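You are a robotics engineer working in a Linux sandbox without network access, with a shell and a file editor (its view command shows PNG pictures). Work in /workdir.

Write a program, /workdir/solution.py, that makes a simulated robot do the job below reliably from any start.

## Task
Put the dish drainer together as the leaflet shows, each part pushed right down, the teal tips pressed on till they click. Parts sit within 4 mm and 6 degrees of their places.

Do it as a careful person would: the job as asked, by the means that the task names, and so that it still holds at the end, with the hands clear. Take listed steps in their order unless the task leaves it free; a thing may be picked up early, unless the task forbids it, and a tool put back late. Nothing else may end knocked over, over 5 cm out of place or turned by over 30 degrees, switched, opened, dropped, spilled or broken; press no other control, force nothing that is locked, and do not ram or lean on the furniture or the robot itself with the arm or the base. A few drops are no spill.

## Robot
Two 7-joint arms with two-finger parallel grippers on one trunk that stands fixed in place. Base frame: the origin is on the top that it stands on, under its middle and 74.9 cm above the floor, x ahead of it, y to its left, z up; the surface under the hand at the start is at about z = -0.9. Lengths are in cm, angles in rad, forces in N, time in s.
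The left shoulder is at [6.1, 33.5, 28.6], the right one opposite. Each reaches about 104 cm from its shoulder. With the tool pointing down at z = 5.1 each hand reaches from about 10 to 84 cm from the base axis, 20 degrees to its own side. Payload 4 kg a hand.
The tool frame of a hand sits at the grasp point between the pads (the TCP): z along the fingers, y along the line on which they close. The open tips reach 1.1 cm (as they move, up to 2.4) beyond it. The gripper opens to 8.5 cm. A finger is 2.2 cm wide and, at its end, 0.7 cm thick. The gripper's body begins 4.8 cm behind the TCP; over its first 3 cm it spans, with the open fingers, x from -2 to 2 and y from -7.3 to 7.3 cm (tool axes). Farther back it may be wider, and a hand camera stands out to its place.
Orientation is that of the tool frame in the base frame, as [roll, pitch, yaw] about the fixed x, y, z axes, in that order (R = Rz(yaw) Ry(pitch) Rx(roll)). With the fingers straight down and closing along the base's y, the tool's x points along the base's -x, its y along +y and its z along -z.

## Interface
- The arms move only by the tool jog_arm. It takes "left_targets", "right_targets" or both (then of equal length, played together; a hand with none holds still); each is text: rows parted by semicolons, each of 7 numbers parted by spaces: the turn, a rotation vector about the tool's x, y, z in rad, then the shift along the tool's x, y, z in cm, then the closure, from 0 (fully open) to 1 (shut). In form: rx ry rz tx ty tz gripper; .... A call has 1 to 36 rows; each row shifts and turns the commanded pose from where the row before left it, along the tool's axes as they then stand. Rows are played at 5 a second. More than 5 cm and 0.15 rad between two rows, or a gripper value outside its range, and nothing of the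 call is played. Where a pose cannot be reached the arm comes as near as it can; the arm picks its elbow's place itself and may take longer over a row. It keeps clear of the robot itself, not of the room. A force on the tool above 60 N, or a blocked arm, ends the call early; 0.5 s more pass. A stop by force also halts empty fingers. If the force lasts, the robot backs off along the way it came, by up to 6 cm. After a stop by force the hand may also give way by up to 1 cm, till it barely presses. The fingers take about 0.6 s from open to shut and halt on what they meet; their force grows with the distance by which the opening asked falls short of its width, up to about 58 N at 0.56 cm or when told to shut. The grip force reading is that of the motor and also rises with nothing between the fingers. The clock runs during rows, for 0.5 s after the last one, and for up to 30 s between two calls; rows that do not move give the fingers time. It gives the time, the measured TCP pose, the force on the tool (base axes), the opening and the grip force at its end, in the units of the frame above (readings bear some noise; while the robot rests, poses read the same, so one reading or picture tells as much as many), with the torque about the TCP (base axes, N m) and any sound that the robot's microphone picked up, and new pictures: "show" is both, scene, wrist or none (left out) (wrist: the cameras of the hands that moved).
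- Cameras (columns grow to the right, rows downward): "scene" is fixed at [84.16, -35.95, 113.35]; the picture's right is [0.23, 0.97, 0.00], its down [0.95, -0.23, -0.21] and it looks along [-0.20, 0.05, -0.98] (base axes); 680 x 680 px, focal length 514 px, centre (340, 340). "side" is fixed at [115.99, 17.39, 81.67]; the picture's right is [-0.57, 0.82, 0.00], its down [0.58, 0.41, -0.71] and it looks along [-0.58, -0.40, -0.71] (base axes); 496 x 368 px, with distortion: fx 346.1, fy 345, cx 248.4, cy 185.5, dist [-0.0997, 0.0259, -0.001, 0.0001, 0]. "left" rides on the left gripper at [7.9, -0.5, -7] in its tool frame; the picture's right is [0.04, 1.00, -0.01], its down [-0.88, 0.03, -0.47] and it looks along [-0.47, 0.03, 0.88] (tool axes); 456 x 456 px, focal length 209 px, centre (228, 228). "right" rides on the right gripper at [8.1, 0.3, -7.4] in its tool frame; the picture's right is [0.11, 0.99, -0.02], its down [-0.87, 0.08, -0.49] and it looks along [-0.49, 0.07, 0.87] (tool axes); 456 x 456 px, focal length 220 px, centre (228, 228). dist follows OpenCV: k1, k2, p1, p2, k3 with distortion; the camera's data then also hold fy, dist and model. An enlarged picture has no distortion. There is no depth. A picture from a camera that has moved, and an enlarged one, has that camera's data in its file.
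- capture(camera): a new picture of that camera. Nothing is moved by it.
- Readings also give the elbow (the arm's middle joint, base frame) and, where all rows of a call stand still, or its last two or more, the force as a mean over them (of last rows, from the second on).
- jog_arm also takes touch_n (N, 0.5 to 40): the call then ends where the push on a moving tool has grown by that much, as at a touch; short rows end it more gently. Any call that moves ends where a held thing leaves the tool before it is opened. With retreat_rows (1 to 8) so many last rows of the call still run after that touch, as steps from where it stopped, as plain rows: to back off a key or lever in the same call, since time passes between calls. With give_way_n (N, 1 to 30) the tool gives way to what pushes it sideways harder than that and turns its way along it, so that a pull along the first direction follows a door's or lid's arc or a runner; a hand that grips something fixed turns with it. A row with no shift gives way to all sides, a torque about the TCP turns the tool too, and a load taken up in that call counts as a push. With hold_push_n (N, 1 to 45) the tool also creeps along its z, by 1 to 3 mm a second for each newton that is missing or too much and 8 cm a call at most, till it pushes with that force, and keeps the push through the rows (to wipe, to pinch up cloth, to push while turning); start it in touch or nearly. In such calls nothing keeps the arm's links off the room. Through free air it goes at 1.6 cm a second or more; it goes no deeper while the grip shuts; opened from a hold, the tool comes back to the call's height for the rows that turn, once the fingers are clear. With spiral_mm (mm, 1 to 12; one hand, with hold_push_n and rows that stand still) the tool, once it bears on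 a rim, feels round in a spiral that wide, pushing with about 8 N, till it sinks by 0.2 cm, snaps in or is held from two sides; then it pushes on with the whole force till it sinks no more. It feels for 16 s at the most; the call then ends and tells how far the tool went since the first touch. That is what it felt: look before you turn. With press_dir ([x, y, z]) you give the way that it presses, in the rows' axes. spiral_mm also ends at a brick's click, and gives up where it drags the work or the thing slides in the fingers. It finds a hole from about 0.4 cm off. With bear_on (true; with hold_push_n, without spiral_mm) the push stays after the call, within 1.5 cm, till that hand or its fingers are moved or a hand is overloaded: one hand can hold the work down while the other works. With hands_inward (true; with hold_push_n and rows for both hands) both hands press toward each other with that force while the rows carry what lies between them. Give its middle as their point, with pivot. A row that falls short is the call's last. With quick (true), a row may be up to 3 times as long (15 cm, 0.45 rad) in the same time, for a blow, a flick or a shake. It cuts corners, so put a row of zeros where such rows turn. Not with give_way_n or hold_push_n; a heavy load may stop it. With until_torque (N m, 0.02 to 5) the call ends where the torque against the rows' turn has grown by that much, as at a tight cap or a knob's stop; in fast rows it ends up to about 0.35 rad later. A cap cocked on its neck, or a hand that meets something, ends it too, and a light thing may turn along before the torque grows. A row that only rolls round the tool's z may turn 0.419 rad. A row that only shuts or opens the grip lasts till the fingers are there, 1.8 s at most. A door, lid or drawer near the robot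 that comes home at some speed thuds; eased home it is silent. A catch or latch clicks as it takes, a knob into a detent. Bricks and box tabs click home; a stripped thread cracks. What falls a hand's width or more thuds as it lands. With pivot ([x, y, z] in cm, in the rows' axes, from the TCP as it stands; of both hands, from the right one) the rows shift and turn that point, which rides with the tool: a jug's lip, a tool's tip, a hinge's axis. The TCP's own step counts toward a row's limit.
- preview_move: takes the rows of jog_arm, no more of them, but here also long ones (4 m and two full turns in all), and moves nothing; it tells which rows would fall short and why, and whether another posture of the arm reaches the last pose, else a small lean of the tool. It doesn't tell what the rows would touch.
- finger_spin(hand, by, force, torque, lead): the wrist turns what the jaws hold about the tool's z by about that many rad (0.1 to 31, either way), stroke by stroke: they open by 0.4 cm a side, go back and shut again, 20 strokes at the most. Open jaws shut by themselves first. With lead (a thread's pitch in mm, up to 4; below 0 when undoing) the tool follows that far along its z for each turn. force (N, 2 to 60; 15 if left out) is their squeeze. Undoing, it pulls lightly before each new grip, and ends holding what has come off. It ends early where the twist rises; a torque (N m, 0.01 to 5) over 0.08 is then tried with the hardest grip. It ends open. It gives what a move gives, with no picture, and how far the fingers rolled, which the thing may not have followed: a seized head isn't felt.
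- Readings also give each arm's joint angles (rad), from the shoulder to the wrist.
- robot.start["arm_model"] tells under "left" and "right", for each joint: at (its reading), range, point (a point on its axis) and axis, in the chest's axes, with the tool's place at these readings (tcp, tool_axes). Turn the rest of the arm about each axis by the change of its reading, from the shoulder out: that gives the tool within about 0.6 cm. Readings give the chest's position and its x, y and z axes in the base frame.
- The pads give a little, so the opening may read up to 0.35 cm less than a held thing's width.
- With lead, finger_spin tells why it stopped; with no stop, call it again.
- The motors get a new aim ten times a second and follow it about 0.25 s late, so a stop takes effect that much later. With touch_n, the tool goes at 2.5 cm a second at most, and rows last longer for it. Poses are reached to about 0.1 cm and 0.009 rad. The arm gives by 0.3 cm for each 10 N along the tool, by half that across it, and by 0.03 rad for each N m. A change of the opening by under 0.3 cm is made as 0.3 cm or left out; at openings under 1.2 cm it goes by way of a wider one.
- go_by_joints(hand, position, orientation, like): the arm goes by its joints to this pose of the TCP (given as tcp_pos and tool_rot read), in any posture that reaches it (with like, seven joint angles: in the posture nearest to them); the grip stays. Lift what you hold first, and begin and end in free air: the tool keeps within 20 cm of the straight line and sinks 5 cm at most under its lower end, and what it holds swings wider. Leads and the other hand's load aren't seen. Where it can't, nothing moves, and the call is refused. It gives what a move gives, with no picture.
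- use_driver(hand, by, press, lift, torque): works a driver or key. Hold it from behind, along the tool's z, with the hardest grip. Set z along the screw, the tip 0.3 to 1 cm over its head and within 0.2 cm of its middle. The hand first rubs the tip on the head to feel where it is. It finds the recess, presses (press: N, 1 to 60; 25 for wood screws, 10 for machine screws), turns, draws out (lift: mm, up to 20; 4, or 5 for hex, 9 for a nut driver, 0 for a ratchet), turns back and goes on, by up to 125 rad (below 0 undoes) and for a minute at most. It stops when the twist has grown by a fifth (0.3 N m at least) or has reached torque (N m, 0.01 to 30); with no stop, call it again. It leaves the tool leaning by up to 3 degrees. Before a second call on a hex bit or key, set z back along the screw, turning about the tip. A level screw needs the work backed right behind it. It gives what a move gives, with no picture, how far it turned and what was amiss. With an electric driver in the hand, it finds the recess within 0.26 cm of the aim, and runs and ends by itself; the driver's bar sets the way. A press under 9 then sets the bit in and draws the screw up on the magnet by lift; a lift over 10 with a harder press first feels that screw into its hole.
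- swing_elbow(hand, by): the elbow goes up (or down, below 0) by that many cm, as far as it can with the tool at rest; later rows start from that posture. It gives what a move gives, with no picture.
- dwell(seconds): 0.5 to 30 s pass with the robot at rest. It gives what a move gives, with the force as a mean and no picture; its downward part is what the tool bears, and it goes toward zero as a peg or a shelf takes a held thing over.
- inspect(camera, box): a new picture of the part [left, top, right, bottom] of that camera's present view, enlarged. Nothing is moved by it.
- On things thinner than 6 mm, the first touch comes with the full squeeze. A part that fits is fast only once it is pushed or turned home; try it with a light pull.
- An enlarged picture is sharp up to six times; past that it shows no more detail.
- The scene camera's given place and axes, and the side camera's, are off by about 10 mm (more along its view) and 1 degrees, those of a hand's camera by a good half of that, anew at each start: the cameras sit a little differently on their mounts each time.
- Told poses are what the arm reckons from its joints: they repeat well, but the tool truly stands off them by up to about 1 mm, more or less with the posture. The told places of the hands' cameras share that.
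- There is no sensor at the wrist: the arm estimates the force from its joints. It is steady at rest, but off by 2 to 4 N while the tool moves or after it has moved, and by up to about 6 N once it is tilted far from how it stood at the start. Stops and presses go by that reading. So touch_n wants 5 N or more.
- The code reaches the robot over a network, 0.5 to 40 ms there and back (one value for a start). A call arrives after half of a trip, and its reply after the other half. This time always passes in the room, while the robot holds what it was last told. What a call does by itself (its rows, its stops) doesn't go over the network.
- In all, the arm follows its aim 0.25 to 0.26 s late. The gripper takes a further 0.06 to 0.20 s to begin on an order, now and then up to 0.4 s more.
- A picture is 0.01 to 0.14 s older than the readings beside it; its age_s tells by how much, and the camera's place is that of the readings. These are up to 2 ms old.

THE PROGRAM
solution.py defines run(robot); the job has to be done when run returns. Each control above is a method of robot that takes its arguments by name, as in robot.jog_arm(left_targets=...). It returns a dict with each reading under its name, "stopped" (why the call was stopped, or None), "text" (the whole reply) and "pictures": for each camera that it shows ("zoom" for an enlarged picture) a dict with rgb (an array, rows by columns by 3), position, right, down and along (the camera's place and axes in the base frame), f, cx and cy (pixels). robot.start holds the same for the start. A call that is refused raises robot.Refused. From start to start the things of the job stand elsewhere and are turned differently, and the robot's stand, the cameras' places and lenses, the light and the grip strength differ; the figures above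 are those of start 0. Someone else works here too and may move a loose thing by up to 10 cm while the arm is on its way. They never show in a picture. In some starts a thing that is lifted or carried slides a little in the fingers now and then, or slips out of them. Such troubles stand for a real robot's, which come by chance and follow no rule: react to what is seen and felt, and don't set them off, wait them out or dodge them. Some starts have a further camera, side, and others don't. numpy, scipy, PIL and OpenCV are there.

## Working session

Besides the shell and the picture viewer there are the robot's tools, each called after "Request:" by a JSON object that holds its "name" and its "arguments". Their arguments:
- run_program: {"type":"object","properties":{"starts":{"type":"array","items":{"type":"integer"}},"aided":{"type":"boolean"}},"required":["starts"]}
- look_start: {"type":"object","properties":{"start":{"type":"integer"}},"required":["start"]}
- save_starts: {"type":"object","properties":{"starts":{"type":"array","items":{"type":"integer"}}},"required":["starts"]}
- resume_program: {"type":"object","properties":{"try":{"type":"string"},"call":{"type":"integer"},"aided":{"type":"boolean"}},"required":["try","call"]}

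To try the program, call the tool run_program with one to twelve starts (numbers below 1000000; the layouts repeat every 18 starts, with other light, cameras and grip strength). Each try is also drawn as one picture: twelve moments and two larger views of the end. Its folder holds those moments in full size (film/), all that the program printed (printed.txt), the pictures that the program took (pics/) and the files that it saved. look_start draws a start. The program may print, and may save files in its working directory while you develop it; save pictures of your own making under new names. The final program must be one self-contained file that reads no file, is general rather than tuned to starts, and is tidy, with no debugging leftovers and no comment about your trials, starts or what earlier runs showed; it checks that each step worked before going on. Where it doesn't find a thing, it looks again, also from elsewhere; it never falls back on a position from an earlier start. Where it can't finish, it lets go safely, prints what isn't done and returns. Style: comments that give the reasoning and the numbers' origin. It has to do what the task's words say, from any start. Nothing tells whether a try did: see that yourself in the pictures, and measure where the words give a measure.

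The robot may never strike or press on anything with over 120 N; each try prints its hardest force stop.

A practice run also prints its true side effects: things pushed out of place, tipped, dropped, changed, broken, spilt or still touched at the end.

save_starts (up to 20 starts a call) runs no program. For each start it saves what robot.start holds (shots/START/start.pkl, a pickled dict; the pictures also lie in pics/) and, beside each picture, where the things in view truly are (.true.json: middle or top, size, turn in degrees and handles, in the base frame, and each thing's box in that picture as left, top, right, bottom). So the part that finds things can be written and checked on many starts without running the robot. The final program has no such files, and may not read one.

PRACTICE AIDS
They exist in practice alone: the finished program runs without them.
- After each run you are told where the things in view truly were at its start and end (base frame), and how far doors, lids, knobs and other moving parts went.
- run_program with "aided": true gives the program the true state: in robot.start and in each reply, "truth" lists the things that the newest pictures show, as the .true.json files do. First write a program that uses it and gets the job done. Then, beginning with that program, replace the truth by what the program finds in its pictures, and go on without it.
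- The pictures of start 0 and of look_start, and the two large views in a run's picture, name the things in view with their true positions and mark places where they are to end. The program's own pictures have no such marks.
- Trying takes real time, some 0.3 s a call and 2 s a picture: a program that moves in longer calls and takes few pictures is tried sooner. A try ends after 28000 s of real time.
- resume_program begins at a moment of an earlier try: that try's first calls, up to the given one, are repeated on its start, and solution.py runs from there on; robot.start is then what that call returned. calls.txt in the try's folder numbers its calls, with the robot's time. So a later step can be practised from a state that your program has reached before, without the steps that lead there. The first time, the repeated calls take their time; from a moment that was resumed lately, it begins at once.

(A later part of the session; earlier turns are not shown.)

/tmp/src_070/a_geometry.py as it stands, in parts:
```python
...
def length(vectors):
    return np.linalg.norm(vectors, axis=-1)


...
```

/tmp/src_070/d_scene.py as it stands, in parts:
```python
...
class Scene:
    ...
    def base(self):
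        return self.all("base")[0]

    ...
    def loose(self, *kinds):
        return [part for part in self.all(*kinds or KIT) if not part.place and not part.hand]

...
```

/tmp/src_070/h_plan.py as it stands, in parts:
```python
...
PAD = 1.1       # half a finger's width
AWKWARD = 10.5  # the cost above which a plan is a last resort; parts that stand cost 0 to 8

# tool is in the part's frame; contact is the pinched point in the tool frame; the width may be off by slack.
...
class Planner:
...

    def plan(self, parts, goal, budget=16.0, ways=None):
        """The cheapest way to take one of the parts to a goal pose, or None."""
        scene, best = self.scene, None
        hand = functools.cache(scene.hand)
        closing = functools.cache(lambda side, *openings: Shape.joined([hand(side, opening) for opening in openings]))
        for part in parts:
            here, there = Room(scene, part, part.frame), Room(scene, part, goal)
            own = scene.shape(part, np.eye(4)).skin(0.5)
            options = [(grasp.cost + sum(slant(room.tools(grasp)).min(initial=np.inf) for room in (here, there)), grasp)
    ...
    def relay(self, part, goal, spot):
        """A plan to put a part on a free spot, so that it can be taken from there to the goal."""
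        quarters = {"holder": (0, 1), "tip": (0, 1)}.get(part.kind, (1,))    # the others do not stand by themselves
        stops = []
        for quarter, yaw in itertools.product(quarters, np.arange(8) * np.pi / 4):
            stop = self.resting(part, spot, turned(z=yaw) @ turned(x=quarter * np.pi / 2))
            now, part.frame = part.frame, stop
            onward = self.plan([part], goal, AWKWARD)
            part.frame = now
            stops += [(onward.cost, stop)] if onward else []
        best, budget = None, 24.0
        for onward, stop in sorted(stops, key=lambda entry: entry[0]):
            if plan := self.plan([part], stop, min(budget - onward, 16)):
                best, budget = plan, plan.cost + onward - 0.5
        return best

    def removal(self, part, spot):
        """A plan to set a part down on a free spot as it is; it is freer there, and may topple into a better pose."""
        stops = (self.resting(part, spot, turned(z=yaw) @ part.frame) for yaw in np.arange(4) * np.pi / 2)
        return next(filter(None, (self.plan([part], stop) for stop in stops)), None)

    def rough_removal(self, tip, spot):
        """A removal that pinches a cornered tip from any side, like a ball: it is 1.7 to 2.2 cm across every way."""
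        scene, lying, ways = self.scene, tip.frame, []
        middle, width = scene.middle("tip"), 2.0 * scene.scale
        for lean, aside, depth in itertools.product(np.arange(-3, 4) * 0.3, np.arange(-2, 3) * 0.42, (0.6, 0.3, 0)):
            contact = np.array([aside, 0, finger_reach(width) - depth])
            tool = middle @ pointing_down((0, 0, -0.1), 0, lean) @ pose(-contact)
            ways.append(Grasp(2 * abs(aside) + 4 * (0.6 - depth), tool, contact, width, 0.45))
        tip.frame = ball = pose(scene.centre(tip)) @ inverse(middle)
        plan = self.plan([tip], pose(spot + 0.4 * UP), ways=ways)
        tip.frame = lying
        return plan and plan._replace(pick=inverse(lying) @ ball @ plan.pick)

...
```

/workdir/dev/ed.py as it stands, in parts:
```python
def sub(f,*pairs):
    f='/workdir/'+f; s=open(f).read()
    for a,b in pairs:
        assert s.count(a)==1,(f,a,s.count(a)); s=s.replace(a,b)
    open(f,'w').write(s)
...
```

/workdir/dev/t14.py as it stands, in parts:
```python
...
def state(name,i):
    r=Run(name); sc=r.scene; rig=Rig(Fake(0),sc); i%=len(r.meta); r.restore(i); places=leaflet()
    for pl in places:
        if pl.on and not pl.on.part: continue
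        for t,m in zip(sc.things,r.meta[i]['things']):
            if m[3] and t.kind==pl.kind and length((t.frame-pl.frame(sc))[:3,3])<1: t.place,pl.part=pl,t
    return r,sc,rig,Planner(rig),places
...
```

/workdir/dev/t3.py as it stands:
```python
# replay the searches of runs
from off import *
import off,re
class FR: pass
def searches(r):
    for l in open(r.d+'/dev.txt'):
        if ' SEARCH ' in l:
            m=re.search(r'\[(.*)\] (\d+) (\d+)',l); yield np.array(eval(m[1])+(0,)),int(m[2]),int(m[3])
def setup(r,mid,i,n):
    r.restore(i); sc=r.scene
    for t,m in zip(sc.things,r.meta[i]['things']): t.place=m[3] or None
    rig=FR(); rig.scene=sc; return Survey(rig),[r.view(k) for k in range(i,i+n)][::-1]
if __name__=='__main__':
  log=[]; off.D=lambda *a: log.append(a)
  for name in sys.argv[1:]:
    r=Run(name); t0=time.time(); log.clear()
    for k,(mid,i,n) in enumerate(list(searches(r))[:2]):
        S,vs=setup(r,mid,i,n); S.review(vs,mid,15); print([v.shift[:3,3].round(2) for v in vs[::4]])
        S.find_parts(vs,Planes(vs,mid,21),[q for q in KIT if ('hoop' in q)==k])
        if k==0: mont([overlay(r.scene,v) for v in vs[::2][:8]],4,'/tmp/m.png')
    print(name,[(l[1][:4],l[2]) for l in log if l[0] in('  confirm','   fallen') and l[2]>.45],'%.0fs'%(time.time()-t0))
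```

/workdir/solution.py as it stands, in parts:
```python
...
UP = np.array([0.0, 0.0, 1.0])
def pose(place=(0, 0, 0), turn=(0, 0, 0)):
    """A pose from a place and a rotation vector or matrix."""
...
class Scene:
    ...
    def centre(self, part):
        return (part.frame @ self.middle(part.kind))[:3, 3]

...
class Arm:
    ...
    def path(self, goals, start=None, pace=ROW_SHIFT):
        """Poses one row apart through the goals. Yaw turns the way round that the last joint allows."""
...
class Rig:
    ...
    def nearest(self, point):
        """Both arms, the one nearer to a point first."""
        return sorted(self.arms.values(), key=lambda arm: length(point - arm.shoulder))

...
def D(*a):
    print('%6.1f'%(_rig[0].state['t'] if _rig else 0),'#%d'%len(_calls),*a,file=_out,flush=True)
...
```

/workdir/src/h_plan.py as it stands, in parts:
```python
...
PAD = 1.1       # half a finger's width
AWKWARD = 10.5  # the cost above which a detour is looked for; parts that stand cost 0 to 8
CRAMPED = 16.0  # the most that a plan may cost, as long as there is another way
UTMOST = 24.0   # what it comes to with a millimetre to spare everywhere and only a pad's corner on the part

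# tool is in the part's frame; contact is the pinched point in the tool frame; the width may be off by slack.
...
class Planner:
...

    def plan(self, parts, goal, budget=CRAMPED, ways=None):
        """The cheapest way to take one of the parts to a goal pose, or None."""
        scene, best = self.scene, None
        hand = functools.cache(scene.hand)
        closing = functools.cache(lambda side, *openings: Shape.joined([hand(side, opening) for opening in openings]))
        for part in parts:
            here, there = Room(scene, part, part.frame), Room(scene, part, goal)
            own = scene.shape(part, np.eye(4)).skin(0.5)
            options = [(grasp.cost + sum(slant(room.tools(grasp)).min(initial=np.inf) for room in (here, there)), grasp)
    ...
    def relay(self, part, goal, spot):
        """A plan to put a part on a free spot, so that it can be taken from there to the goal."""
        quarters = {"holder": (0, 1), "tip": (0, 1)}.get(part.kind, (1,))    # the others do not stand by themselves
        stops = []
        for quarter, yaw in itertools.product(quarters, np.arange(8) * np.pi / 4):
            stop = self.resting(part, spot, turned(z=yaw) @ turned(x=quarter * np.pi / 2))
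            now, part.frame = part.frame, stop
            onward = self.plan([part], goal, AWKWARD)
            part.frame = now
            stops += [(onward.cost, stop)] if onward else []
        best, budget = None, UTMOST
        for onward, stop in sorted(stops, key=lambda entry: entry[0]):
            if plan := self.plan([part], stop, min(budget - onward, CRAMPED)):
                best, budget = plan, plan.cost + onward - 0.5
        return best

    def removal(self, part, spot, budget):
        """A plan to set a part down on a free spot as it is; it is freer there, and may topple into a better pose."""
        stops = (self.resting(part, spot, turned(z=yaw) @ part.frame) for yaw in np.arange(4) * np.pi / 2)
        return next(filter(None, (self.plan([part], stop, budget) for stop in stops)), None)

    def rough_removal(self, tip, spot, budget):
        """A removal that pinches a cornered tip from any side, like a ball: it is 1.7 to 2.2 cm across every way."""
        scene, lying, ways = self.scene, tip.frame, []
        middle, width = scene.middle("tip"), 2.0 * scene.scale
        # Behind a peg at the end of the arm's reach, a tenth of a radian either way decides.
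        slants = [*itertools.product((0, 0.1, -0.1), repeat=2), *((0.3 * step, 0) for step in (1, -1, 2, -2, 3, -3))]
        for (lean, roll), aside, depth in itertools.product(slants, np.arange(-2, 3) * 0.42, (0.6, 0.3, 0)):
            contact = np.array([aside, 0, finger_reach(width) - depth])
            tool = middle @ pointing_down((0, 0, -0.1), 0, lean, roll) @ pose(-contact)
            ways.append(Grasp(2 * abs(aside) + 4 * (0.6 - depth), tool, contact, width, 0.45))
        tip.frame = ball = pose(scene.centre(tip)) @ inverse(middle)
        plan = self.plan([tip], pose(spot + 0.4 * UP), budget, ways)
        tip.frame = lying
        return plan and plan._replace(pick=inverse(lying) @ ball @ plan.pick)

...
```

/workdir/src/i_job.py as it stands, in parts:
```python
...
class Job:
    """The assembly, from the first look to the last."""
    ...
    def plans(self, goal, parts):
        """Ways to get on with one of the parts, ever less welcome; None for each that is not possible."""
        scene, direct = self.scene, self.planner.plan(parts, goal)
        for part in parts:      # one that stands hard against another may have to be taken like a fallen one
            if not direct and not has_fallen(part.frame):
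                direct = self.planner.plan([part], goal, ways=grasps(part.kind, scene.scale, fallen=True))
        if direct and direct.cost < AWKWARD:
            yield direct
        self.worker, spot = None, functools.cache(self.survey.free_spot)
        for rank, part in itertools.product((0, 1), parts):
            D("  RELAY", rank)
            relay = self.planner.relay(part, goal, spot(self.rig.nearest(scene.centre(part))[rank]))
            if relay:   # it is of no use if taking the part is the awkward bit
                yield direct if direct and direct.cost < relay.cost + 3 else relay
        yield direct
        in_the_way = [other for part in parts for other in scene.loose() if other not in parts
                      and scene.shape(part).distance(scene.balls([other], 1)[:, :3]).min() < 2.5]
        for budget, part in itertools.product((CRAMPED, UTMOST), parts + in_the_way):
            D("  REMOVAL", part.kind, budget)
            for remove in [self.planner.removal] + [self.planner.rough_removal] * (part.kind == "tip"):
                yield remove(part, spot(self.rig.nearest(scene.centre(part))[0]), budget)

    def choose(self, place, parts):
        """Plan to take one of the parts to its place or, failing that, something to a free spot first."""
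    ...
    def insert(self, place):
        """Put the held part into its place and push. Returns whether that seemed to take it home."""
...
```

```bash
cd /workdir; python3 - <<'E'
import sys; sys.path.insert(0,'dev')
from ed import sub
sub('src/h_plan.py',
("""AWKWARD = 10.5  # the cost above which a detour is looked for; parts that stand cost 0 to 8
CRAMPED = 16.0  # the most that a plan may cost, as long as there is another way
UTMOST = 24.0   # what it comes to with a millimetre to spare everywhere and only a pad's corner on the part
""","""AWKWARD = 10.5  # the cost above which a plan is a last resort; parts that stand cost 0 to 8
"""),
("def plan(self, parts, goal, budget=CRAMPED, ways=None):","def plan(self, parts, goal, budget=16.0, ways=None):"),
("best, budget = None, UTMOST","best, budget = None, 24.0"),
("min(budget - onward, CRAMPED)","min(budget - onward, 16)"),
("def removal(self, part, spot, budget):","def removal(self, part, spot):"),
("(self.plan([part], stop, budget) for stop in stops)","(self.plan([part], stop) for stop in stops)"),
("def rough_removal(self, tip, spot, budget):","def rough_removal(self, tip, spot):"),
("self.plan([tip], pose(spot + 0.4 * UP), budget, ways)","self.plan([tip], pose(spot + 0.4 * UP), ways=ways)"))
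sub('src/i_job.py',
("""        for budget, part in itertools.product((CRAMPED, UTMOST), parts + in_the_way):
            D("  REMOVAL", part.kind, budget)""","""        for rank, part in itertools.product((0, 1), parts + in_the_way):
            D("  REMOVAL", part.kind, rank)"""),
("yield remove(part, spot(self.rig.nearest(scene.centre(part))[0]), budget)","yield remove(part, spot(self.rig.nearest(scene.centre(part))[rank]))"))
E
bash dev/build.sh final; python3 dev/lint.py | head; grep -c "D(\|DEV HOOKS" solution.py; diff /tmp/final_068.py solution.py; cp solution.py /tmp/final_074.py; rm -rf /tmp/src_074; cp -r src /tmp/src_074
```

```text
0
1938c1938,1940
<         for lean, aside, depth in itertools.product(np.arange(-3, 4) * 0.3, np.arange(-2, 3) * 0.42, (0.6, 0.3, 0)):
---
>         # Behind a peg at the end of the arm's reach, a tenth of a radian either way decides.
>         slants = [*itertools.product((0, 0.1, -0.1), repeat=2), *((0.3 * step, 0) for step in (1, -1, 2, -2, 3, -3))]
>         for (lean, roll), aside, depth in itertools.product(slants, np.arange(-2, 3) * 0.42, (0.6, 0.3, 0)):
1940c1942
<             tool = middle @ pointing_down((0, 0, -0.1), 0, lean) @ pose(-contact)
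---
>             tool = middle @ pointing_down((0, 0, -0.1), 0, lean, roll) @ pose(-contact)
1993a1996
> HOOP_SEEN = 0.7             # the share of edges that a hoop must show; a leaning one still shows its bar
2193a2197,2199
>         for part in parts:      # one that stands hard against another may have to be taken like a fallen one
>             if not direct and not has_fallen(part.frame):
>                 direct = self.planner.plan([part], goal, ways=grasps(part.kind, scene.scale, fallen=True))
2204c2210
<         for part in parts + in_the_way:
---
>         for rank, part in itertools.product((0, 1), parts + in_the_way):
2206c2212
<                 yield remove(part, spot(self.rig.nearest(scene.centre(part))[0]))
---
>                 yield remove(part, spot(self.rig.nearest(scene.centre(part))[rank]))
2292a2299,2300
>         if length(turn_of(inverse(arm.aim) @ self.home_tool(place))) > 0.15:    # too askew to go down among the others
>             arm.move(arm.within_reach(self.planner.lifted(self.home_tool(place), plan.part)))
2336c2344
<         def play(slide, swivel):    # between flat pads a part can only slide and swivel
---
>         def play(slide, swivel):    # between flat pads a part mostly slides and swivels
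2348,2349c2356,2362
<         for x, z, swivel in itertools.product((-1, 0, 1), (-1.6, -0.8, 0, 0.8), (-0.17, 0.17)):
<             part.frame = about(contact, pose((x, 0, z), (0, swivel, 0))) @ believed
---
>         slips = [pose((x, 0, z), (0, swivel, 0))
>                  for x, z, swivel in itertools.product((-1, 0, 1), (-1.6, -0.8, 0, 0.8), (-0.17, 0.17))]
>         if "hoop" in part.kind:     # two newtons at its feet roll it round the pinched bar or leg
>             wire = believed[:3, 2 if abs((inverse(believed) @ contact)[0, 3]) > HOOP_TOP + 0.5 else 0]
>             slips += [turned(*roll * wire) for roll in np.arange(-0.62, 0.63, 0.04)]
>         for slip in slips:
>             part.frame = about(contact, slip) @ believed
2357c2370
<         if result[part][0] < FOUND:
---
>         if result[part][0] < (HOOP_SEEN if "hoop" in part.kind else FOUND):
2460c2473,2474
<         seen = share > FOUND * (0.5 if part.kind == "divider" else 1) and place.holds(scene, part.frame)
---
>         least = FOUND / 2 if part.kind == "divider" else HOOP_SEEN if "hoop" in part.kind else FOUND
>         seen = share > least and place.holds(scene, part.frame)
```

```bash
cd /workdir/dev; cat > t118.py <<'E'
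from t14 import *
class S:
    def free_spot(s,arm): return np.array([37.9,38.6 if arm.side=='left' else -45,-0.4])
for name,call,k in (('070_start117',237,2),('070_start130',915,14)):
    r=Run(name); i=max(i for i,m in enumerate(r.meta) if m['call']<=call)
    _,sc,rig,P,places=state(name,i)
    j=Job.__new__(Job); j.scene,j.rig,j.planner,j.survey,j.places=sc,rig,P,S(),places
    part=min(sc.loose(places[k].kind),key=lambda t:length((t.frame-sc.base.frame)[:3,3]))
    p=j.choose(places[k],[part]); print(p.cost,p.detour)
E
timeout 200 python3 t118.py 2>&1 | cut -c1-170
```

```text
=== PLAN 2 low hoop left cost 3.5 at [46.864  0.772  1.759] lean 0.21 0.00 open 1.8 [0.964 0.    2.311]
3.472346516773212 False
  RELAY 0
  RELAY 1
  REMOVAL tip 0
=== PLAN 14 tip left cost 9.0 at [68.075  0.574  1.926] lean 0.10 0.10 open 3.7 [0.84  0.    2.431]
9.012630606198597 True
```

Request:
{"name": "run_program", "arguments": {"starts": [138,139,140,141,142,143,144,145,146,147,148,149]}}

```text
start 138: the program ran to its end; ended at 1966 s after 1012 calls; force stops 0; side effects: none; picture: runs/074_start138/film.png
truly, at the start (base frame, cm): drainer base middle [51.2, -11.8, 0.9], turned 82.0 degrees; tall black hoop middle [46.3, -44.3, 5.0], turned 116.0 degrees; tall black hoop middle [57.1, -42.3, 5.0], turned -115.0 degrees; tall black hoop middle [48.5, -39.9, 5.0], turned 105.0 degrees; low teal hoop middle [58.8, -47.2, 3.2], turned -134.0 degrees; low teal hoop middle [50.7, -33.0, 3.2], turned 80.0 degrees; low teal hoop middle [57.7, -37.1, 3.2], turned -87.0 degrees; black peg middle [65.6, 11.6, 4.4], turned 153.0 degrees; black peg middle [62.5, 13.6, 4.4], turned 105.0 degrees; black peg middle [59.1, 14.0, 4.4], turned 117.0 degrees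; black peg middle [52.1, 18.2, 4.4], turned 107.0 degrees; cutlery holder middle [62.1, 26.8, 4.0], turned -86.0 degrees; black divider middle [70.9, 23.6, 5.0], turned 69.0 degrees; teal tip middle [70.0, 16.9, 0.7], turned -151.0 degrees; teal tip middle [62.4, 17.2, 0.7], turned 48.0 degrees; teal tip middle [58.2, 21.4, 0.7], turned 116.0 degrees
truly, at the end (base frame, cm): drainer base middle [51.0, -11.8, 0.9], turned 82.0 degrees; tall black hoop middle [46.7, -21.1, 5.9], turned 82.0 degrees; tall black hoop middle [47.0, -18.4, 5.9], turned -98.0 degrees; tall black hoop middle [46.3, -23.8, 5.9], turned 82.0 degrees; low teal hoop middle [47.8, -12.9, 4.1], turned -98.0 degrees; low teal hoop middle [48.2, -10.2, 4.1], turned 82.0 degrees; low teal hoop middle [47.4, -15.7, 4.1], turned -98.0 degrees; black peg middle [60.2, 12.5, 0.4], turned -117.0 degrees; black peg middle [55.8, -24.4, 5.3], turned 65.0 degrees; black peg middle [56.5, -19.0, 5.3], turned 72.0 degrees; black peg middle [57.2, -13.6, 5.3], turned -37.0 degrees; cutlery holder middle [49.4, -1.6, 4.9], turned -98.0 degrees; black divider middle [49.4, -1.6, 6.3], turned -98.0 degrees; teal tip middle [69.8, 17.0, 0.7], turned -152.0 degrees; teal tip middle [63.0, 17.2, 0.7], turned 44.0 degrees; teal tip middle [58.1, 21.5, 0.7], turned 116.0 degrees
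Trying anew, as the peg is no longer where it was.
Trying anew, as no peg was found that can be taken.
Trying anew, as no peg was found that can be taken.
Trying anew, as no peg was found that can be taken.
Trying anew, as no peg was found that can be taken.
Trying anew, as no peg was found that can be taken.
Trying anew, as no peg was found that can be taken.
Trying anew, as no peg was found that can be taken.
Trying anew, as no peg was found that can be taken.
Trying anew, as no peg was found that can be taken.
Trying anew, as no peg was found that can be taken.
Trying anew, as no peg was found that can be taken.
Trying anew, as no peg was found that can be taken.
Giving up, as a peg could not be fitted.
Not fitted: 1 x peg, 4 x tip

start 139: the program ran to its end; ended at 1186 s after 868 calls; force stops 0; side effects: none; picture: runs/074_start139/film.png
truly, at the start (base frame, cm): drainer base middle [52.3, -9.9, 0.8], turned 89.0 degrees; tall black hoop middle [48.8, -40.1, 5.1], turned 7.0 degrees; tall black hoop middle [59.8, -41.2, 5.1], turned 0.0 degrees; tall black hoop middle [60.3, -31.8, 5.1], turned 86.0 degrees; low teal hoop middle [58.8, -47.6, 3.3], turned -97.0 degrees; low teal hoop middle [47.7, -46.1, 3.3], turned -120.0 degrees; low teal hoop middle [48.6, -33.7, 3.3], turned 92.0 degrees; black peg middle [70.7, 13.3, 4.5], turned -76.0 degrees; black peg middle [65.8, 11.9, 4.5], turned 31.0 degrees; black peg middle [60.7, 14.0, 4.5], turned -33.0 degrees; black peg middle [55.0, 14.0, 4.5], turned 17.0 degrees; cutlery holder middle [57.9, 25.3, 4.1], turned -100.0 degrees; black divider middle [71.3, 24.6, 5.2], turned 87.0 degrees; teal tip middle [69.0, 16.5, 0.6], turned 170.0 degrees; teal tip middle [65.8,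 15.5, 0.6], turned 107.0 degrees; teal tip middle [62.1, 18.5, 0.6], turned 76.0 degrees
truly, at the end (base frame, cm): drainer base middle [52.2, -9.9, 0.8], turned 89.0 degrees; tall black hoop middle [49.0, -20.2, 6.0], turned 89.0 degrees; tall black hoop middle [48.9, -23.1, 6.1], turned 89.0 degrees; tall black hoop middle [49.0, -17.3, 6.0], turned 89.0 degrees; low teal hoop middle [49.2, -8.6, 4.2], turned -91.0 degrees; low teal hoop middle [49.1, -14.4, 4.2], turned -91.0 degrees; low teal hoop middle [49.1, -11.5, 4.2], turned 89.0 degrees; black peg middle [59.1, -5.4, 5.5], turned -94.0 degrees; black peg middle [59.0, -11.0, 5.5], turned 0.0 degrees; black peg middle [58.9, -16.7, 5.5], turned -65.0 degrees; black peg middle [58.9, -22.4, 5.5], turned -14.0 degrees; cutlery holder middle [49.3, 0.5, 5.0], turned -91.0 degrees; black divider middle [49.3, 0.6, 6.5], turned 89.0 degrees; teal tip middle [58.9, -16.7, 10.3], turned 176.0 degrees; teal tip middle [59.0, -11.0, 10.3], turned -179.0 degrees; teal tip middle [58.9, -22.5, 10.3], turned 0.0 degrees
The dish drainer is put together.

start 140: the program ran to its end; ended at 1066 s after 805 calls; force stops 0; side effects: none; picture: runs/074_start140/film.png
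truly, at the start (base frame, cm): drainer base middle [55.1, 6.4, 1.0], turned 92.0 degrees; tall black hoop middle [57.3, -27.6, 5.0], turned -137.0 degrees; tall black hoop middle [69.6, -20.5, 5.0], turned 135.0 degrees; tall black hoop middle [61.6, -16.3, 5.0], turned -91.0 degrees; low teal hoop middle [68.7, -30.7, 3.3], turned 57.0 degrees; low teal hoop middle [60.0, -23.1, 3.3], turned -160.0 degrees; low teal hoop middle [67.8, -25.3, 3.3], turned 96.0 degrees; black peg middle [64.1, 36.6, 4.4], turned 18.0 degrees; black peg middle [61.8, 33.7, 4.4], turned -151.0 degrees; black peg middle [55.5, 29.2, 4.4], turned 130.0 degrees; black peg middle [52.0, 30.0, 4.4], turned 51.0 degrees; cutlery holder middle [50.1, 39.5, 4.0], turned -26.0 degrees; black divider middle [56.7, 46.1, 5.0], turned 126.0 degrees; teal tip middle [59.9, 42.1, 0.8], turned -9.0 degrees; teal tip middle [59.0, 36.5, 0.8], turned 62.0 degrees; teal tip middle [55.0, 34.7, 0.8], turned 63.0 degrees
truly, at the end (base frame, cm): drainer base middle [55.1, 6.4, 1.0], turned 92.0 degrees; tall black hoop middle [52.5, -3.2, 5.8], turned -88.0 degrees; tall black hoop middle [52.6, -5.9, 5.8], turned 92.0 degrees; tall black hoop middle [52.4, -0.6, 5.8], turned -89.0 degrees; low teal hoop middle [52.2, 7.5, 4.1], turned 92.0 degrees; low teal hoop middle [52.3, 4.8, 4.1], turned -88.0 degrees; low teal hoop middle [52.4, 2.1, 4.2], turned -89.0 degrees; black peg middle [61.5, 5.6, 5.3], turned -24.0 degrees; black peg middle [61.3, 10.9, 5.3], turned -179.0 degrees; black peg middle [61.6, 0.4, 5.3], turned 102.0 degrees; black peg middle [61.7, -4.9, 5.3], turned 22.0 degrees; cutlery holder middle [52.0, 15.9, 4.9], turned -88.0 degrees; black divider middle [52.0, 15.9, 6.2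], turned 91.0 degrees; teal tip middle [61.6, 0.4, 9.8], turned 53.0 degrees; teal tip middle [61.3, 10.9, 9.8], turned 140.0 degrees; teal tip middle [61.5, 5.6, 9.8], turned 124.0 degrees
Trying anew, as the right arm stopped in row 15 (right hand): the held thing left the tool; the commanded pose is now the measured one.
The dish drainer is put together.

start 141: the program ran to its end; ended at 3087 s after 2507 calls; force stops 1, the hardest at 60 N; side effects: dr tip0 on the floor; dr peg2 on the floor; picture: runs/074_start141/film.png
truly, at the start (base frame, cm): drainer base middle [46.0, -5.8, 1.3], turned 80.0 degrees; tall black hoop middle [45.9, -43.5, 5.7], turned 42.0 degrees; tall black hoop middle [57.7, -39.3, 5.7], turned -33.0 degrees; tall black hoop middle [56.6, -30.2, 5.7], turned 95.0 degrees; low teal hoop middle [56.9, -35.3, 3.8], turned 123.0 degrees; low teal hoop middle [46.0, -36.9, 3.8], turned 24.0 degrees; low teal hoop middle [45.1, -30.5, 3.8], turned 98.0 degrees; black peg middle [60.2, 16.0, 5.1], turned 29.0 degrees; black peg middle [56.3, 17.3, 5.1], turned -148.0 degrees; black peg middle [50.2, 15.3, 5.1], turned -174.0 degrees; black peg middle [47.6, 17.6, 5.1], turned -152.0 degrees; cutlery holder middle [49.4, 28.3, 4.6], turned 111.0 degrees; black divider middle [61.1, 28.4, 5.7], turned 104.0 degrees; teal tip middle [63.1, 18.1, 1.1], turned -179.0 degrees; teal tip middle [56.4, 20.5, 1.1], turned 108.0 degrees; teal tip middle [52.8, 22.3, 1.1], turned -37.0 degrees
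truly, at the end (base frame, cm): drainer base middle [45.9, -5.8, 1.3], turned 80.0 degrees; tall black hoop middle [41.0, -15.5, 6.6], turned 80.0 degrees; tall black hoop middle [40.4, -18.4, 6.6], turned -100.0 degrees; tall black hoop middle [41.5, -12.7, 6.6], turned 80.0 degrees; low teal hoop middle [42.0, -9.8, 4.8], turned 80.0 degrees; low teal hoop middle [43.1, -4.1, 4.8], turned 80.0 degrees; low teal hoop middle [42.5, -6.9, 4.8], turned 80.0 degrees; black peg middle [50.4, -19.4, 6.0], turned -11.0 degrees; black peg middle [52.5, -8.1, 6.0], turned -168.0 degrees; black peg middle [30.6, 64.8, -73.6], turned -150.0 degrees; black peg middle [51.4, -13.7, 6.0], turned -177.0 degrees; cutlery holder middle [44.7, 5.0, 5.5], turned 80.0 degrees; black divider middle [44.7, 5.0, 7.1], turned 80.0 degrees; teal tip middle [27.6, 68.7, -73.5], turned -138.0 degrees; teal tip middle [51.4, -13.7, 10.9], turned 172.0 degrees; teal tip middle [52.5, -8.1, 10.9], turned 29.0 degrees
Trying anew, as the left arm stopped in row 10 (left hand): the held thing left the tool; the commanded pose is now the measured one.
Trying anew, as the tip does not stand in its place.
Trying anew, as no tip was found that can be taken.
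Trying anew, as no tip was found that can be taken.
Trying anew, as no tip was found that can be taken.
Trying anew, as no tip was found that can be taken.
Trying anew, as no tip was found that can be taken.
Trying anew, as no tip was found that can be taken.
Trying anew, as no tip was found that can be taken.
Trying anew, as no tip was found that can be taken.
Trying anew, as no tip was found that can be taken.
Trying anew, as no tip was found that can be taken.
Trying anew, as no tip was found that can be taken.
Giving up, as a tip could not be fitted.
Not fitted: 1 x tip

start 142: the program ran to its end; ended at 2632 s after 1799 calls; force stops 1, the hardest at 63 N; side effects: none; picture: runs/074_start142/film.png
truly, at the start (base frame, cm): drainer base middle [44.9, 13.6, 1.1], turned 114.0 degrees; tall black hoop middle [62.6, -19.5, 5.0], turned 180.0 degrees; tall black hoop middle [72.0, -13.6, 5.0], turned -5.0 degrees; tall black hoop middle [64.5, -5.2, 5.0], turned -54.0 degrees; low teal hoop middle [68.7, -8.5, 3.4], turned -178.0 degrees; low teal hoop middle [59.8, -15.8, 3.4], turned -32.0 degrees; low teal hoop middle [55.9, -11.7, 3.4], turned 108.0 degrees; black peg middle [44.0, 42.4, 4.5], turned -155.0 degrees; black peg middle [40.5, 38.4, 4.5], turned 10.0 degrees; black peg middle [37.5, 34.7, 4.5], turned -127.0 degrees; black peg middle [33.0, 32.2, 4.5], turned 51.0 degrees; cutlery holder middle [28.3, 45.1, 4.1], turned -62.0 degrees; black divider middle [37.2, 51.9, 5.1], turned 130.0 degrees; teal tip middle [44.7, 46.0, 0.9], turned -118.0 degrees; teal tip middle [40.1, 42.4, 0.9], turned -32.0 degrees; teal tip middle [34.4, 42.1, 0.9], turned 151.0 degrees
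truly, at the end (base frame, cm): drainer base middle [45.0, 14.1, 1.1], turned 115.0 degrees; tall black hoop middle [46.4, 4.3, 5.9], turned 115.0 degrees; tall black hoop middle [47.5, 2.0, 5.9], turned 116.0 degrees; tall black hoop middle [45.3, 6.7, 5.9], turned -64.0 degrees; low teal hoop middle [43.0, 11.5, 4.2], turned 116.0 degrees; low teal hoop middle [44.2, 9.1, 4.2], turned -65.0 degrees; low teal hoop middle [41.9, 13.9, 4.2], turned 116.0 degrees; black peg middle [55.4, 6.5, 5.3], turned 63.0 degrees; black peg middle [48.8, 20.6, 5.3], turned -26.0 degrees; black peg middle [51.0, 15.9, 5.3], turned -147.0 degrees; black peg middle [53.2, 11.2, 5.3], turned 30.0 degrees; cutlery holder middle [38.4, 21.4, 4.9], turned -65.0 degrees; black divider middle [38.4, 21.4, 6.3], turned 116.0 degrees; teal tip middle [55.4, 6.5, 9.8], turned -139.0 degrees; teal tip middle [52.9, 4.1, 1.8], turned 27.0 degrees; teal tip middle [53.2, 11.2, 9.8], turned -153.0 degrees
Trying anew, as the right arm stopped in row 1 (right hand): the held thing left the tool; the commanded pose is now the measured one.
Trying anew, as the tip is not seen in the hand.
Trying anew, as go_by_joints was refused: it found no way there; nothing moved.
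Trying anew, as the left arm stopped in row 2 (left hand): the force on the tool passed its limit at 63 N (the readings are from after the stop); the commanded pose is now the measured one.
Trying anew, as the peg is no longer where it was.
Trying anew, as the peg does not go in.
Trying anew, as the tip is no longer where it was.
Trying anew, as no tip was found that can be taken.
Trying anew, as no tip was found that can be taken.
Trying anew, as no tip was found that can be taken.
Trying anew, as no tip was found that can be taken.
Trying anew, as no tip was found that can be taken.
Trying anew, as no tip was found that can be taken.
Trying anew, as no tip was found that can be taken.
Trying anew, as no tip was found that can be taken.
Trying anew, as no tip was found that can be taken.
Trying anew, as no tip was found that can be taken.
Trying anew, as no tip was found that can be taken.
Giving up, as a tip could not be fitted.
Not fitted: 2 x tip

start 143: the program ran to its end; ended at 1336 s after 931 calls; force stops 1, the hardest at 60 N; side effects: none; picture: runs/074_start143/film.png
truly, at the start (base frame, cm): drainer base middle [53.6, -4.6, 1.2], turned 94.0 degrees; tall black hoop middle [69.0, -39.5, 5.4], turned -54.0 degrees; tall black hoop middle [55.9, -37.9, 5.4], turned 141.0 degrees; tall black hoop middle [54.7, -32.2, 5.4], turned 151.0 degrees; low teal hoop middle [58.9, -42.4, 3.6], turned -81.0 degrees; low teal hoop middle [65.0, -34.4, 3.6], turned -43.0 degrees; low teal hoop middle [65.5, -29.2, 3.6], turned -79.0 degrees; black peg middle [70.2, 22.0, 4.9], turned 157.0 degrees; black peg middle [67.5, 23.7, 4.9], turned 29.0 degrees; black peg middle [62.8, 19.9, 4.9], turned 42.0 degrees; black peg middle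 [55.2, 18.0, 4.9], turned -11.0 degrees; cutlery holder middle [57.0, 32.7, 4.4], turned -75.0 degrees; black divider middle [68.4, 35.1, 5.5], turned 107.0 degrees; teal tip middle [70.4, 29.6, 1.0], turned 10.0 degrees; teal tip middle [63.6, 25.8, 1.0], turned 115.0 degrees; teal tip middle [59.2, 26.7, 1.0], turned 97.0 degrees
truly, at the end (base frame, cm): drainer base middle [53.6, -4.6, 1.2], turned 94.0 degrees; tall black hoop middle [51.2, -15.1, 6.4], turned -86.0 degrees; tall black hoop middle [51.4, -17.9, 6.4], turned 94.0 degrees; tall black hoop middle [51.1, -12.2, 6.4], turned 93.0 degrees; low teal hoop middle [50.9, -9.3, 4.6], turned -86.0 degrees; low teal hoop middle [50.5, -3.6, 4.6], turned -86.0 degrees; low teal hoop middle [50.7, -6.5, 4.6], turned -86.0 degrees; black peg middle [60.1, 0.4, 5.8], turned 146.0 degrees; black peg middle [60.5, -5.2, 5.8], turned 3.0 degrees; black peg middle [60.8, -10.9, 5.8], turned 0.0 degrees; black peg middle [61.2, -16.5, 5.8], turned -37.0 degrees; cutlery holder middle [49.9, 5.4, 5.3], turned -86.0 degrees; black divider middle [49.9, 5.5, 6.8], turned 93.0 degrees; teal tip middle [60.1, 0.4, 10.6], turned 89.0 degrees; teal tip middle [60.5, -5.2, 10.6], turned 162.0 degrees; teal tip middle [60.8, -10.9, 10.6], turned 121.0 degrees
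Trying anew, as the right arm stopped in row 5 (right hand): the held thing left the tool; the commanded pose is now the measured one.
The dish drainer is put together.

start 144: the program ran to its end; ended at 1071 s after 799 calls; force stops 0; side effects: none; picture: runs/074_start144/film.png
truly, at the start (base frame, cm): drainer base middle [53.0, -26.4, 0.7], turned 82.0 degrees; tall black hoop middle [43.4, -63.4, 5.0], turned -64.0 degrees; tall black hoop middle [56.0, -59.5, 5.0], turned 16.0 degrees; tall black hoop middle [46.3, -51.5, 5.0], turned -157.0 degrees; low teal hoop middle [50.5, -66.2, 3.2], turned -94.0 degrees; low teal hoop middle [44.0, -56.4, 3.2], turned -106.0 degrees; low teal hoop middle [55.7, -52.1, 3.2], turned -103.0 degrees; black peg middle [72.2, -4.5, 4.5], turned 10.0 degrees; black peg middle [67.6, -1.9, 4.5], turned 67.0 degrees; black peg middle [62.6, -1.7, 4.5], turned -170.0 degrees; black peg middle [54.8, -4.5, 4.5], turned 169.0 degrees; cutlery holder middle [62.6, 7.9, 4.0], turned -83.0 degrees; black divider middle [73.5, 8.4, 5.1], turned 83.0 degrees; teal tip middle [71.3, -0.9, 0.5], turned 178.0 degrees; teal tip middle [66.7, 1.7, 0.5], turned 162.0 degrees; teal tip middle [63.0, 2.8, 0.5], turned 111.0 degrees
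truly, at the end (base frame, cm): drainer base middle [52.8, -26.4, 0.7], turned 82.0 degrees; tall black hoop middle [47.8, -39.1, 6.0], turned -98.0 degrees; tall black hoop middle [48.3, -36.2, 6.0], turned 82.0 degrees; tall black hoop middle [48.7, -33.4, 6.0], turned -98.0 degrees; low teal hoop middle [49.9, -24.8, 4.2], turned -99.0 degrees; low teal hoop middle [49.5, -27.6, 4.2], turned -98.0 degrees; low teal hoop middle [49.1, -30.5, 4.2], turned -98.0 degrees; black peg middle [60.3, -22.7, 5.4], turned -13.0 degrees; black peg middle [59.4, -28.4, 5.4], turned 44.0 degrees; black peg middle [58.6, -34.1, 5.4], turned 152.0 degrees; black peg middle [57.8, -39.7, 5.4], turned 130.0 degrees; cutlery holder middle [51.3, -15.8, 4.9], turned -98.0 degrees; black divider middle [51.3, -15.8, 6.4], turned 82.0 degrees; teal tip middle [59.3, -28.3, 10.3], turned 60.0 degrees; teal tip middle [60.3, -22.8, 10.3], turned 78.0 degrees; teal tip middle [58.6, -34.1, 10.3], turned 43.0 degrees
The dish drainer is put together.

start 145: the program ran to its end; ended at 1775 s after 901 calls; force stops 0; side effects: none; picture: runs/074_start145/film.png
truly, at the start (base frame, cm): drainer base middle [49.9, -9.2, 0.7], turned 84.0 degrees; tall black hoop middle [54.6, -39.3, 4.9], turned -125.0 degrees; tall black hoop middle [65.3, -39.1, 4.9], turned 68.0 degrees; tall black hoop middle [56.3, -34.5, 4.9], turned 74.0 degrees; low teal hoop middle [68.8, -44.8, 3.1], turned -123.0 degrees; low teal hoop middle [57.5, -46.2, 3.1], turned -112.0 degrees; low teal hoop middle [65.9, -33.7, 3.1], turned -96.0 degrees; black peg middle [62.2, 26.1, 4.3], turned 38.0 degrees; black peg middle [59.1, 24.2, 4.3], turned 67.0 degrees; black peg middle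 [55.7, 21.4, 4.3], turned 22.0 degrees; black peg middle [51.6, 18.9, 4.3], turned -37.0 degrees; cutlery holder middle [48.4, 30.1, 3.9], turned -58.0 degrees; black divider middle [56.9, 34.9, 4.9], turned 124.0 degrees; teal tip middle [60.3, 30.9, 0.5], turned -141.0 degrees; teal tip middle [56.2, 27.2, 0.5], turned -85.0 degrees; teal tip middle [53.7, 25.2, 0.5], turned 19.0 degrees
truly, at the end (base frame, cm): drainer base middle [49.7, -9.3, 0.7], turned 84.0 degrees; tall black hoop middle [45.4, -21.7, 5.8], turned -95.0 degrees; tall black hoop middle [45.7, -18.9, 5.8], turned 84.0 degrees; tall black hoop middle [46.0, -16.1, 5.8], turned 84.0 degrees; low teal hoop middle [46.8, -7.7, 4.0], turned -96.0 degrees; low teal hoop middle [46.5, -10.5, 4.0], turned -96.0 degrees; low teal hoop middle [46.3, -13.3, 4.0], turned -96.0 degrees; black peg middle [62.2, 26.1, 4.3], turned 38.0 degrees; black peg middle [58.7, -7.5, 1.1], turned -7.0 degrees; black peg middle [55.0, -21.8, 5.2], turned -14.0 degrees; black peg middle [44.1, 14.2, 0.5], turned -72.0 degrees; cutlery holder middle [47.8, 1.0, 4.8], turned -96.0 degrees; black divider middle [47.8, 1.0, 6.2], turned -96.0 degrees; teal tip middle [60.3, 30.9, 0.5], turned -141.0 degrees; teal tip middle [56.3, 27.2, 0.5], turned -86.0 degrees; teal tip middle [53.7, 25.3, 0.5], turned 18.0 degrees
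Trying anew, as the divider is no longer where it was.
Trying anew, as the left arm stopped in row 6 (left hand): the held thing left the tool; the commanded pose is now the measured one.
Trying anew, as the left arm stopped in row 13 (left hand): the held thing left the tool; the commanded pose is now the measured one.
Trying anew, as no peg was found that can be taken.
Trying anew, as no peg was found that can be taken.
Trying anew, as no peg was found that can be taken.
Trying anew, as no peg was found that can be taken.
Trying anew, as no peg was found that can be taken.
Trying anew, as no peg was found that can be taken.
Trying anew, as no peg was found that can be taken.
Trying anew, as no peg was found that can be taken.
Trying anew, as no peg was found that can be taken.
Trying anew, as no peg was found that can be taken.
Giving up, as a peg could not be fitted.
Not fitted: 3 x peg, 4 x tip

start 146: the program ran to its end; ended at 946 s after 722 calls; force stops 0; side effects: none; picture: runs/074_start146/film.png
truly, at the start (base frame, cm): drainer base middle [42.2, 2.1, 0.8], turned 84.0 degrees; tall black hoop middle [58.5, -34.1, 4.7], turned 156.0 degrees; tall black hoop middle [44.1, -32.7, 4.7], turned 48.0 degrees; tall black hoop middle [45.3, -26.9, 4.7], turned -106.0 degrees; low teal hoop middle [52.1, -24.5, 3.1], turned -75.0 degrees; low teal hoop middle [47.0, -38.0, 3.1], turned 59.0 degrees; low teal hoop middle [53.9, -31.3, 3.1], turned 116.0 degrees; black peg middle [56.8, 29.2, 4.2], turned 178.0 degrees; black peg middle [50.5, 29.9, 4.2], turned 10.0 degrees; black peg middle [46.2, 30.1, 4.2], turned -125.0 degrees; black peg middle [43.2, 30.9, 4.2], turned -161.0 degrees; cutlery holder middle [48.3, 41.1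, 3.8], turned 93.0 degrees; black divider middle [59.7, 38.3, 4.7], turned 73.0 degrees; teal tip middle [58.4, 32.7, 0.6], turned 27.0 degrees; teal tip middle [52.5, 33.9, 0.6], turned -62.0 degrees; teal tip middle [48.3, 34.7, 0.6], turned 58.0 degrees
truly, at the end (base frame, cm): drainer base middle [42.0, 2.0, 0.8], turned 84.0 degrees; tall black hoop middle [37.9, -9.6, 5.6], turned 84.0 degrees; tall black hoop middle [38.2, -7.0, 5.6], turned 84.0 degrees; tall black hoop middle [38.4, -4.4, 5.5], turned -96.0 degrees; low teal hoop middle [39.3, 3.4, 3.9], turned -97.0 degrees; low teal hoop middle [38.7, -1.8, 3.9], turned 84.0 degrees; low teal hoop middle [39.0, 0.8, 3.9], turned 84.0 degrees; black peg middle [48.6, 5.6, 5.0], turned 142.0 degrees; black peg middle [47.5, -4.7, 5.0], turned -25.0 degrees; black peg middle [48.1, 0.5, 5.0], turned -161.0 degrees; black peg middle [46.9, -9.8, 5.0], turned 148.0 degrees; cutlery holder middle [40.2, 11.7, 4.6], turned 84.0 degrees; black divider middle [40.2, 11.7, 6.0], turned -96.0 degrees; teal tip middle [47.5, -4.7, 9.6], turned 51.0 degrees; teal tip middle [48.0, 0.5, 9.4], turned -8.0 degrees; teal tip middle [46.8, -9.8, 9.4], turned 113.0 degrees
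The dish drainer is put together.

start 147: the program ran to its end; ended at 1034 s after 783 calls; force stops 0; side effects: none; picture: runs/074_start147/film.png
truly, at the start (base frame, cm): drainer base middle [56.9, 0.9, 1.4], turned 101.0 degrees; tall black hoop middle [65.4, -32.2, 5.4], turned -102.0 degrees; tall black hoop middle [73.8, -27.8, 5.4], turned 165.0 degrees; tall black hoop middle [59.7, -21.8, 5.4], turned 111.0 degrees; low teal hoop middle [71.6, -24.1, 3.7], turned 164.0 degrees; low teal hoop middle [64.0, -26.0, 3.7], turned -48.0 degrees; low teal hoop middle [68.3, -20.0, 3.7], turned -59.0 degrees; black peg middle [67.6, 29.2, 4.9], turned -153.0 degrees; black peg middle [60.0, 31.2, 4.9], turned -98.0 degrees; black peg middle [54.8, 27.4, 4.9], turned 107.0 degrees; black peg middle [50.4, 27.9, 4.9], turned 154.0 degrees; cutlery holder middle [53.7, 39.6, 4.4], turned 137.0 degrees; black divider middle [63.2, 42.3, 5.5], turned 103.0 degrees; teal tip middle [62.7, 33.8, 1.2], turned 30.0 degrees; teal tip middle [59.9, 35.0, 1.2], turned -79.0 degrees; teal tip middle [54.9, 33.1, 1.2], turned 75.0 degrees
truly, at the end (base frame, cm): drainer base middle [56.7, 0.7, 1.4], turned 101.0 degrees; tall black hoop middle [55.7, -9.3, 6.3], turned -79.0 degrees; tall black hoop middle [56.1, -12.0, 6.3], turned 101.0 degrees; tall black hoop middle [55.2, -6.7, 6.3], turned 101.0 degrees; low teal hoop middle [54.6, -4.0, 4.6], turned 101.0 degrees; low teal hoop middle [54.1, -1.4, 4.6], turned -79.0 degrees; low teal hoop middle [53.6, 1.2, 4.6], turned -79.0 degrees; black peg middle [64.1, -4.3, 5.7], turned 172.0 degrees; black peg middle [65.1, -9.5, 5.7], turned -133.0 degrees; black peg middle [62.1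, 6.1, 5.7], turned 87.0 degrees; black peg middle [63.1, 0.9, 5.7], turned 119.0 degrees; cutlery holder middle [52.0, 9.7, 5.3], turned 101.0 degrees; black divider middle [52.0, 9.7, 6.7], turned 100.0 degrees; teal tip middle [63.1, 1.0, 10.3], turned 85.0 degrees; teal tip middle [65.1, -9.5, 10.3], turned -53.0 degrees; teal tip middle [64.0, -4.3, 10.3], turned 115.0 degrees
The dish drainer is put together.

start 148: the program ran to its end; ended at 1459 s after 1027 calls; force stops 0; side effects: none; picture: runs/074_start148/film.png
truly, at the start (base frame, cm): drainer base middle [60.7, -4.0, 1.1], turned 100.0 degrees; tall black hoop middle [69.9, -44.1, 5.5], turned -58.0 degrees; tall black hoop middle [75.5, -35.0, 5.5], turned -74.0 degrees; tall black hoop middle [63.1, -33.1, 5.5], turned 139.0 degrees; low teal hoop middle [78.8, -39.3, 3.6], turned 137.0 degrees; low teal hoop middle [65.3, -38.1, 3.6], turned -11.0 degrees; low teal hoop middle [71.9, -26.6, 3.6], turned 159.0 degrees; black peg middle [69.5, 20.2, 4.9], turned -50.0 degrees; black peg middle [65.1, 21.0, 4.9], turned -43.0 degrees; black peg middle [58.9, 19.0, 4.9], turned 123.0 degrees; black peg middle [54.2, 16.8, 4.9], turned -31.0 degrees; cutlery holder middle [54.1, 29.0, 4.4], turned 16.0 degrees; black divider middle [67.6, 33.3, 5.5], turned 105.0 degrees; teal tip middle [70.3, 24.9, 0.9], turned -41.0 degrees; teal tip middle [63.5, 25.0, 0.9], turned -139.0 degrees; teal tip middle [58.0, 21.8, 0.9], turned -155.0 degrees
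truly, at the end (base frame, cm): drainer base middle [60.6, -4.0, 1.1], turned 100.0 degrees; tall black hoop middle [59.4, -14.8, 6.5], turned -80.0 degrees; tall black hoop middle [59.9, -17.6, 6.4], turned -80.0 degrees; tall black hoop middle [58.9, -11.9, 6.4], turned 100.0 degrees; low teal hoop middle [58.4, -9.1, 4.6], turned 100.0 degrees; low teal hoop middle [57.8, -6.2, 4.6], turned -79.0 degrees; low teal hoop middle [57.4, -3.3, 4.6], turned 100.0 degrees; black peg middle [67.5, -3.9, 5.8], turned -70.0 degrees; black peg middle [66.5, 1.8, 5.8], turned -63.0 degrees; black peg middle [68.5, -9.5, 5.8], turned 103.0 degrees; black peg middle [69.5, -15.1, 5.8], turned -66.0 degrees; cutlery holder middle [55.7, 5.7, 5.3], turned 100.0 degrees; black divider middle [55.7, 5.7, 6.9], turned 100.0 degrees; teal tip middle [66.6, 1.8, 10.7], turned 42.0 degrees; teal tip middle [67.5, -3.9, 10.7], turned -113.0 degrees; teal tip middle [68.5, -9.5, 10.7], turned 111.0 degrees
The dish drainer is put together.

start 149: the program ran to its end; ended at 1012 s after 768 calls; force stops 0; side effects: none; picture: runs/074_start149/film.png
truly, at the start (base frame, cm): drainer base middle [46.0, -3.8, 0.7], turned 94.0 degrees; tall black hoop middle [46.9, -35.3, 4.9], turned 56.0 degrees; tall black hoop middle [54.9, -43.0, 4.9], turned -133.0 degrees; tall black hoop middle [58.2, -31.1, 4.9], turned 30.0 degrees; low teal hoop middle [55.4, -40.2, 3.1], turned -128.0 degrees; low teal hoop middle [43.3, -39.5, 3.1], turned 57.0 degrees; low teal hoop middle [46.7, -27.4, 3.1], turned -104.0 degrees; black peg middle [62.9, 19.1, 4.3], turned 67.0 degrees; black peg middle [57.5, 17.5, 4.3], turned -89.0 degrees; black peg middle [52.2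, 18.1, 4.3], turned 49.0 degrees; black peg middle [48.3, 16.9, 4.3], turned -173.0 degrees; cutlery holder middle [53.5, 32.3, 3.9], turned -94.0 degrees; black divider middle [63.8, 30.5, 4.9], turned 88.0 degrees; teal tip middle [62.9, 23.2, 0.6], turned -172.0 degrees; teal tip middle [59.2, 21.5, 0.6], turned 156.0 degrees; teal tip middle [54.9, 21.7, 0.6], turned 61.0 degrees
truly, at the end (base frame, cm): drainer base middle [46.0, -3.8, 0.7], turned 94.0 degrees; tall black hoop middle [43.6, -11.1, 5.8], turned 95.0 degrees; tall black hoop middle [43.8, -13.9, 5.8], turned -85.0 degrees; tall black hoop middle [44.1, -16.7, 5.8], turned 95.0 degrees; low teal hoop middle [43.4, -8.3, 4.1], turned -85.0 degrees; low teal hoop middle [43.2, -5.6, 4.0], turned 94.0 degrees; low teal hoop middle [43.0, -2.8, 4.0], turned -85.0 degrees; black peg middle [53.5, -15.1, 5.2], turned 41.0 degrees; black peg middle [53.0, -9.7, 5.2], turned -114.0 degrees; black peg middle [52.6, -4.2, 5.2], turned 25.0 degrees; black peg middle [52.2, 1.2, 5.2], turned 160.0 degrees; cutlery holder middle [42.3, 5.8, 4.8], turned -86.0 degrees; black divider middle [42.3, 5.8, 6.2], turned 94.0 degrees; teal tip middle [53.5, -15.1, 9.9], turned -108.0 degrees; teal tip middle [52.6, -4.2, 9.9], turned 161.0 degrees; teal tip middle [52.2, 1.2, 9.9], turned 170.0 degrees
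Trying anew, as the right arm stopped in row 4 (right hand): the held thing left the tool; the commanded pose is now the measured one.
The dish drainer is put together.
```

```bash
cd /workdir; for s in 138 139 140 141 142 143 144 145 146 147 148 149; do echo $s $(ls runs/074_start$s/pics | wc -l) $(stat -c '%y' runs/074_start$s/film.png | cut -c12-19) $(ls -tr --full-time runs/074_start$s/pics | sed -n '2p;$p' | awk '{print substr($7,1,8)}'); done; ls runs/074_start138 runs/074_start138/film; ls runs/074_start138/pics | tail -4; python3 - <<'E'
import glob,os,cv2,numpy as np
rows=[]
for s in (138,145,142):
    f=sorted(glob.glob(f'/workdir/runs/074_start{s}/pics/*_zoom.png'),key=lambda f:int(os.path.basename(f).split('_')[0]))[-24:]
    ims=[]
    for x in f:
        im=cv2.resize(cv2.imread(x),(240,240),interpolation=cv2.INTER_AREA); cv2.putText(im,f'{s} '+os.path.basename(x)[:4],(3,14),0,.5,(0,255,255),1); ims.append(im)
    rows+= [np.hstack(ims[i:i+8]) for i in (0,8,16)]
cv2.imwrite('/tmp/m.png',np.vstack(rows[:6]))
E
```

```text
138 1126 00:00:00 00:00:00 00:00:00
139 818 00:00:00 00:00:00 00:00:00
140 698 00:00:00 00:00:00 00:00:00
141 3276 00:00:00 00:00:00 00:00:00
142 1856 00:00:00 00:00:00 00:00:00
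143 778 00:00:00 00:00:00 00:00:00
144 688 00:00:00 00:00:00 00:00:00
145 970 00:00:00 00:00:00 00:00:00
146 638 00:00:00 00:00:00 00:00:00
147 656 00:00:00 00:00:00 00:00:00
148 724 00:00:00 00:00:00 00:00:00
149 684 00:00:00 00:00:00 00:00:00
runs/074_start138:
calls.txt
film
film.png
pics
printed.txt
solution.py

runs/074_start138/film:
00_0s.png
01_69s.png
02_129s.png
03_197s.png
04_274s.png
05_423s.png
06_587s.png
07_903s.png
08_1081s.png
09_1315s.png
10_1669s.png
11_1966s.png
998_zoom.json
998_zoom.png
999_zoom.json
999_zoom.png
```

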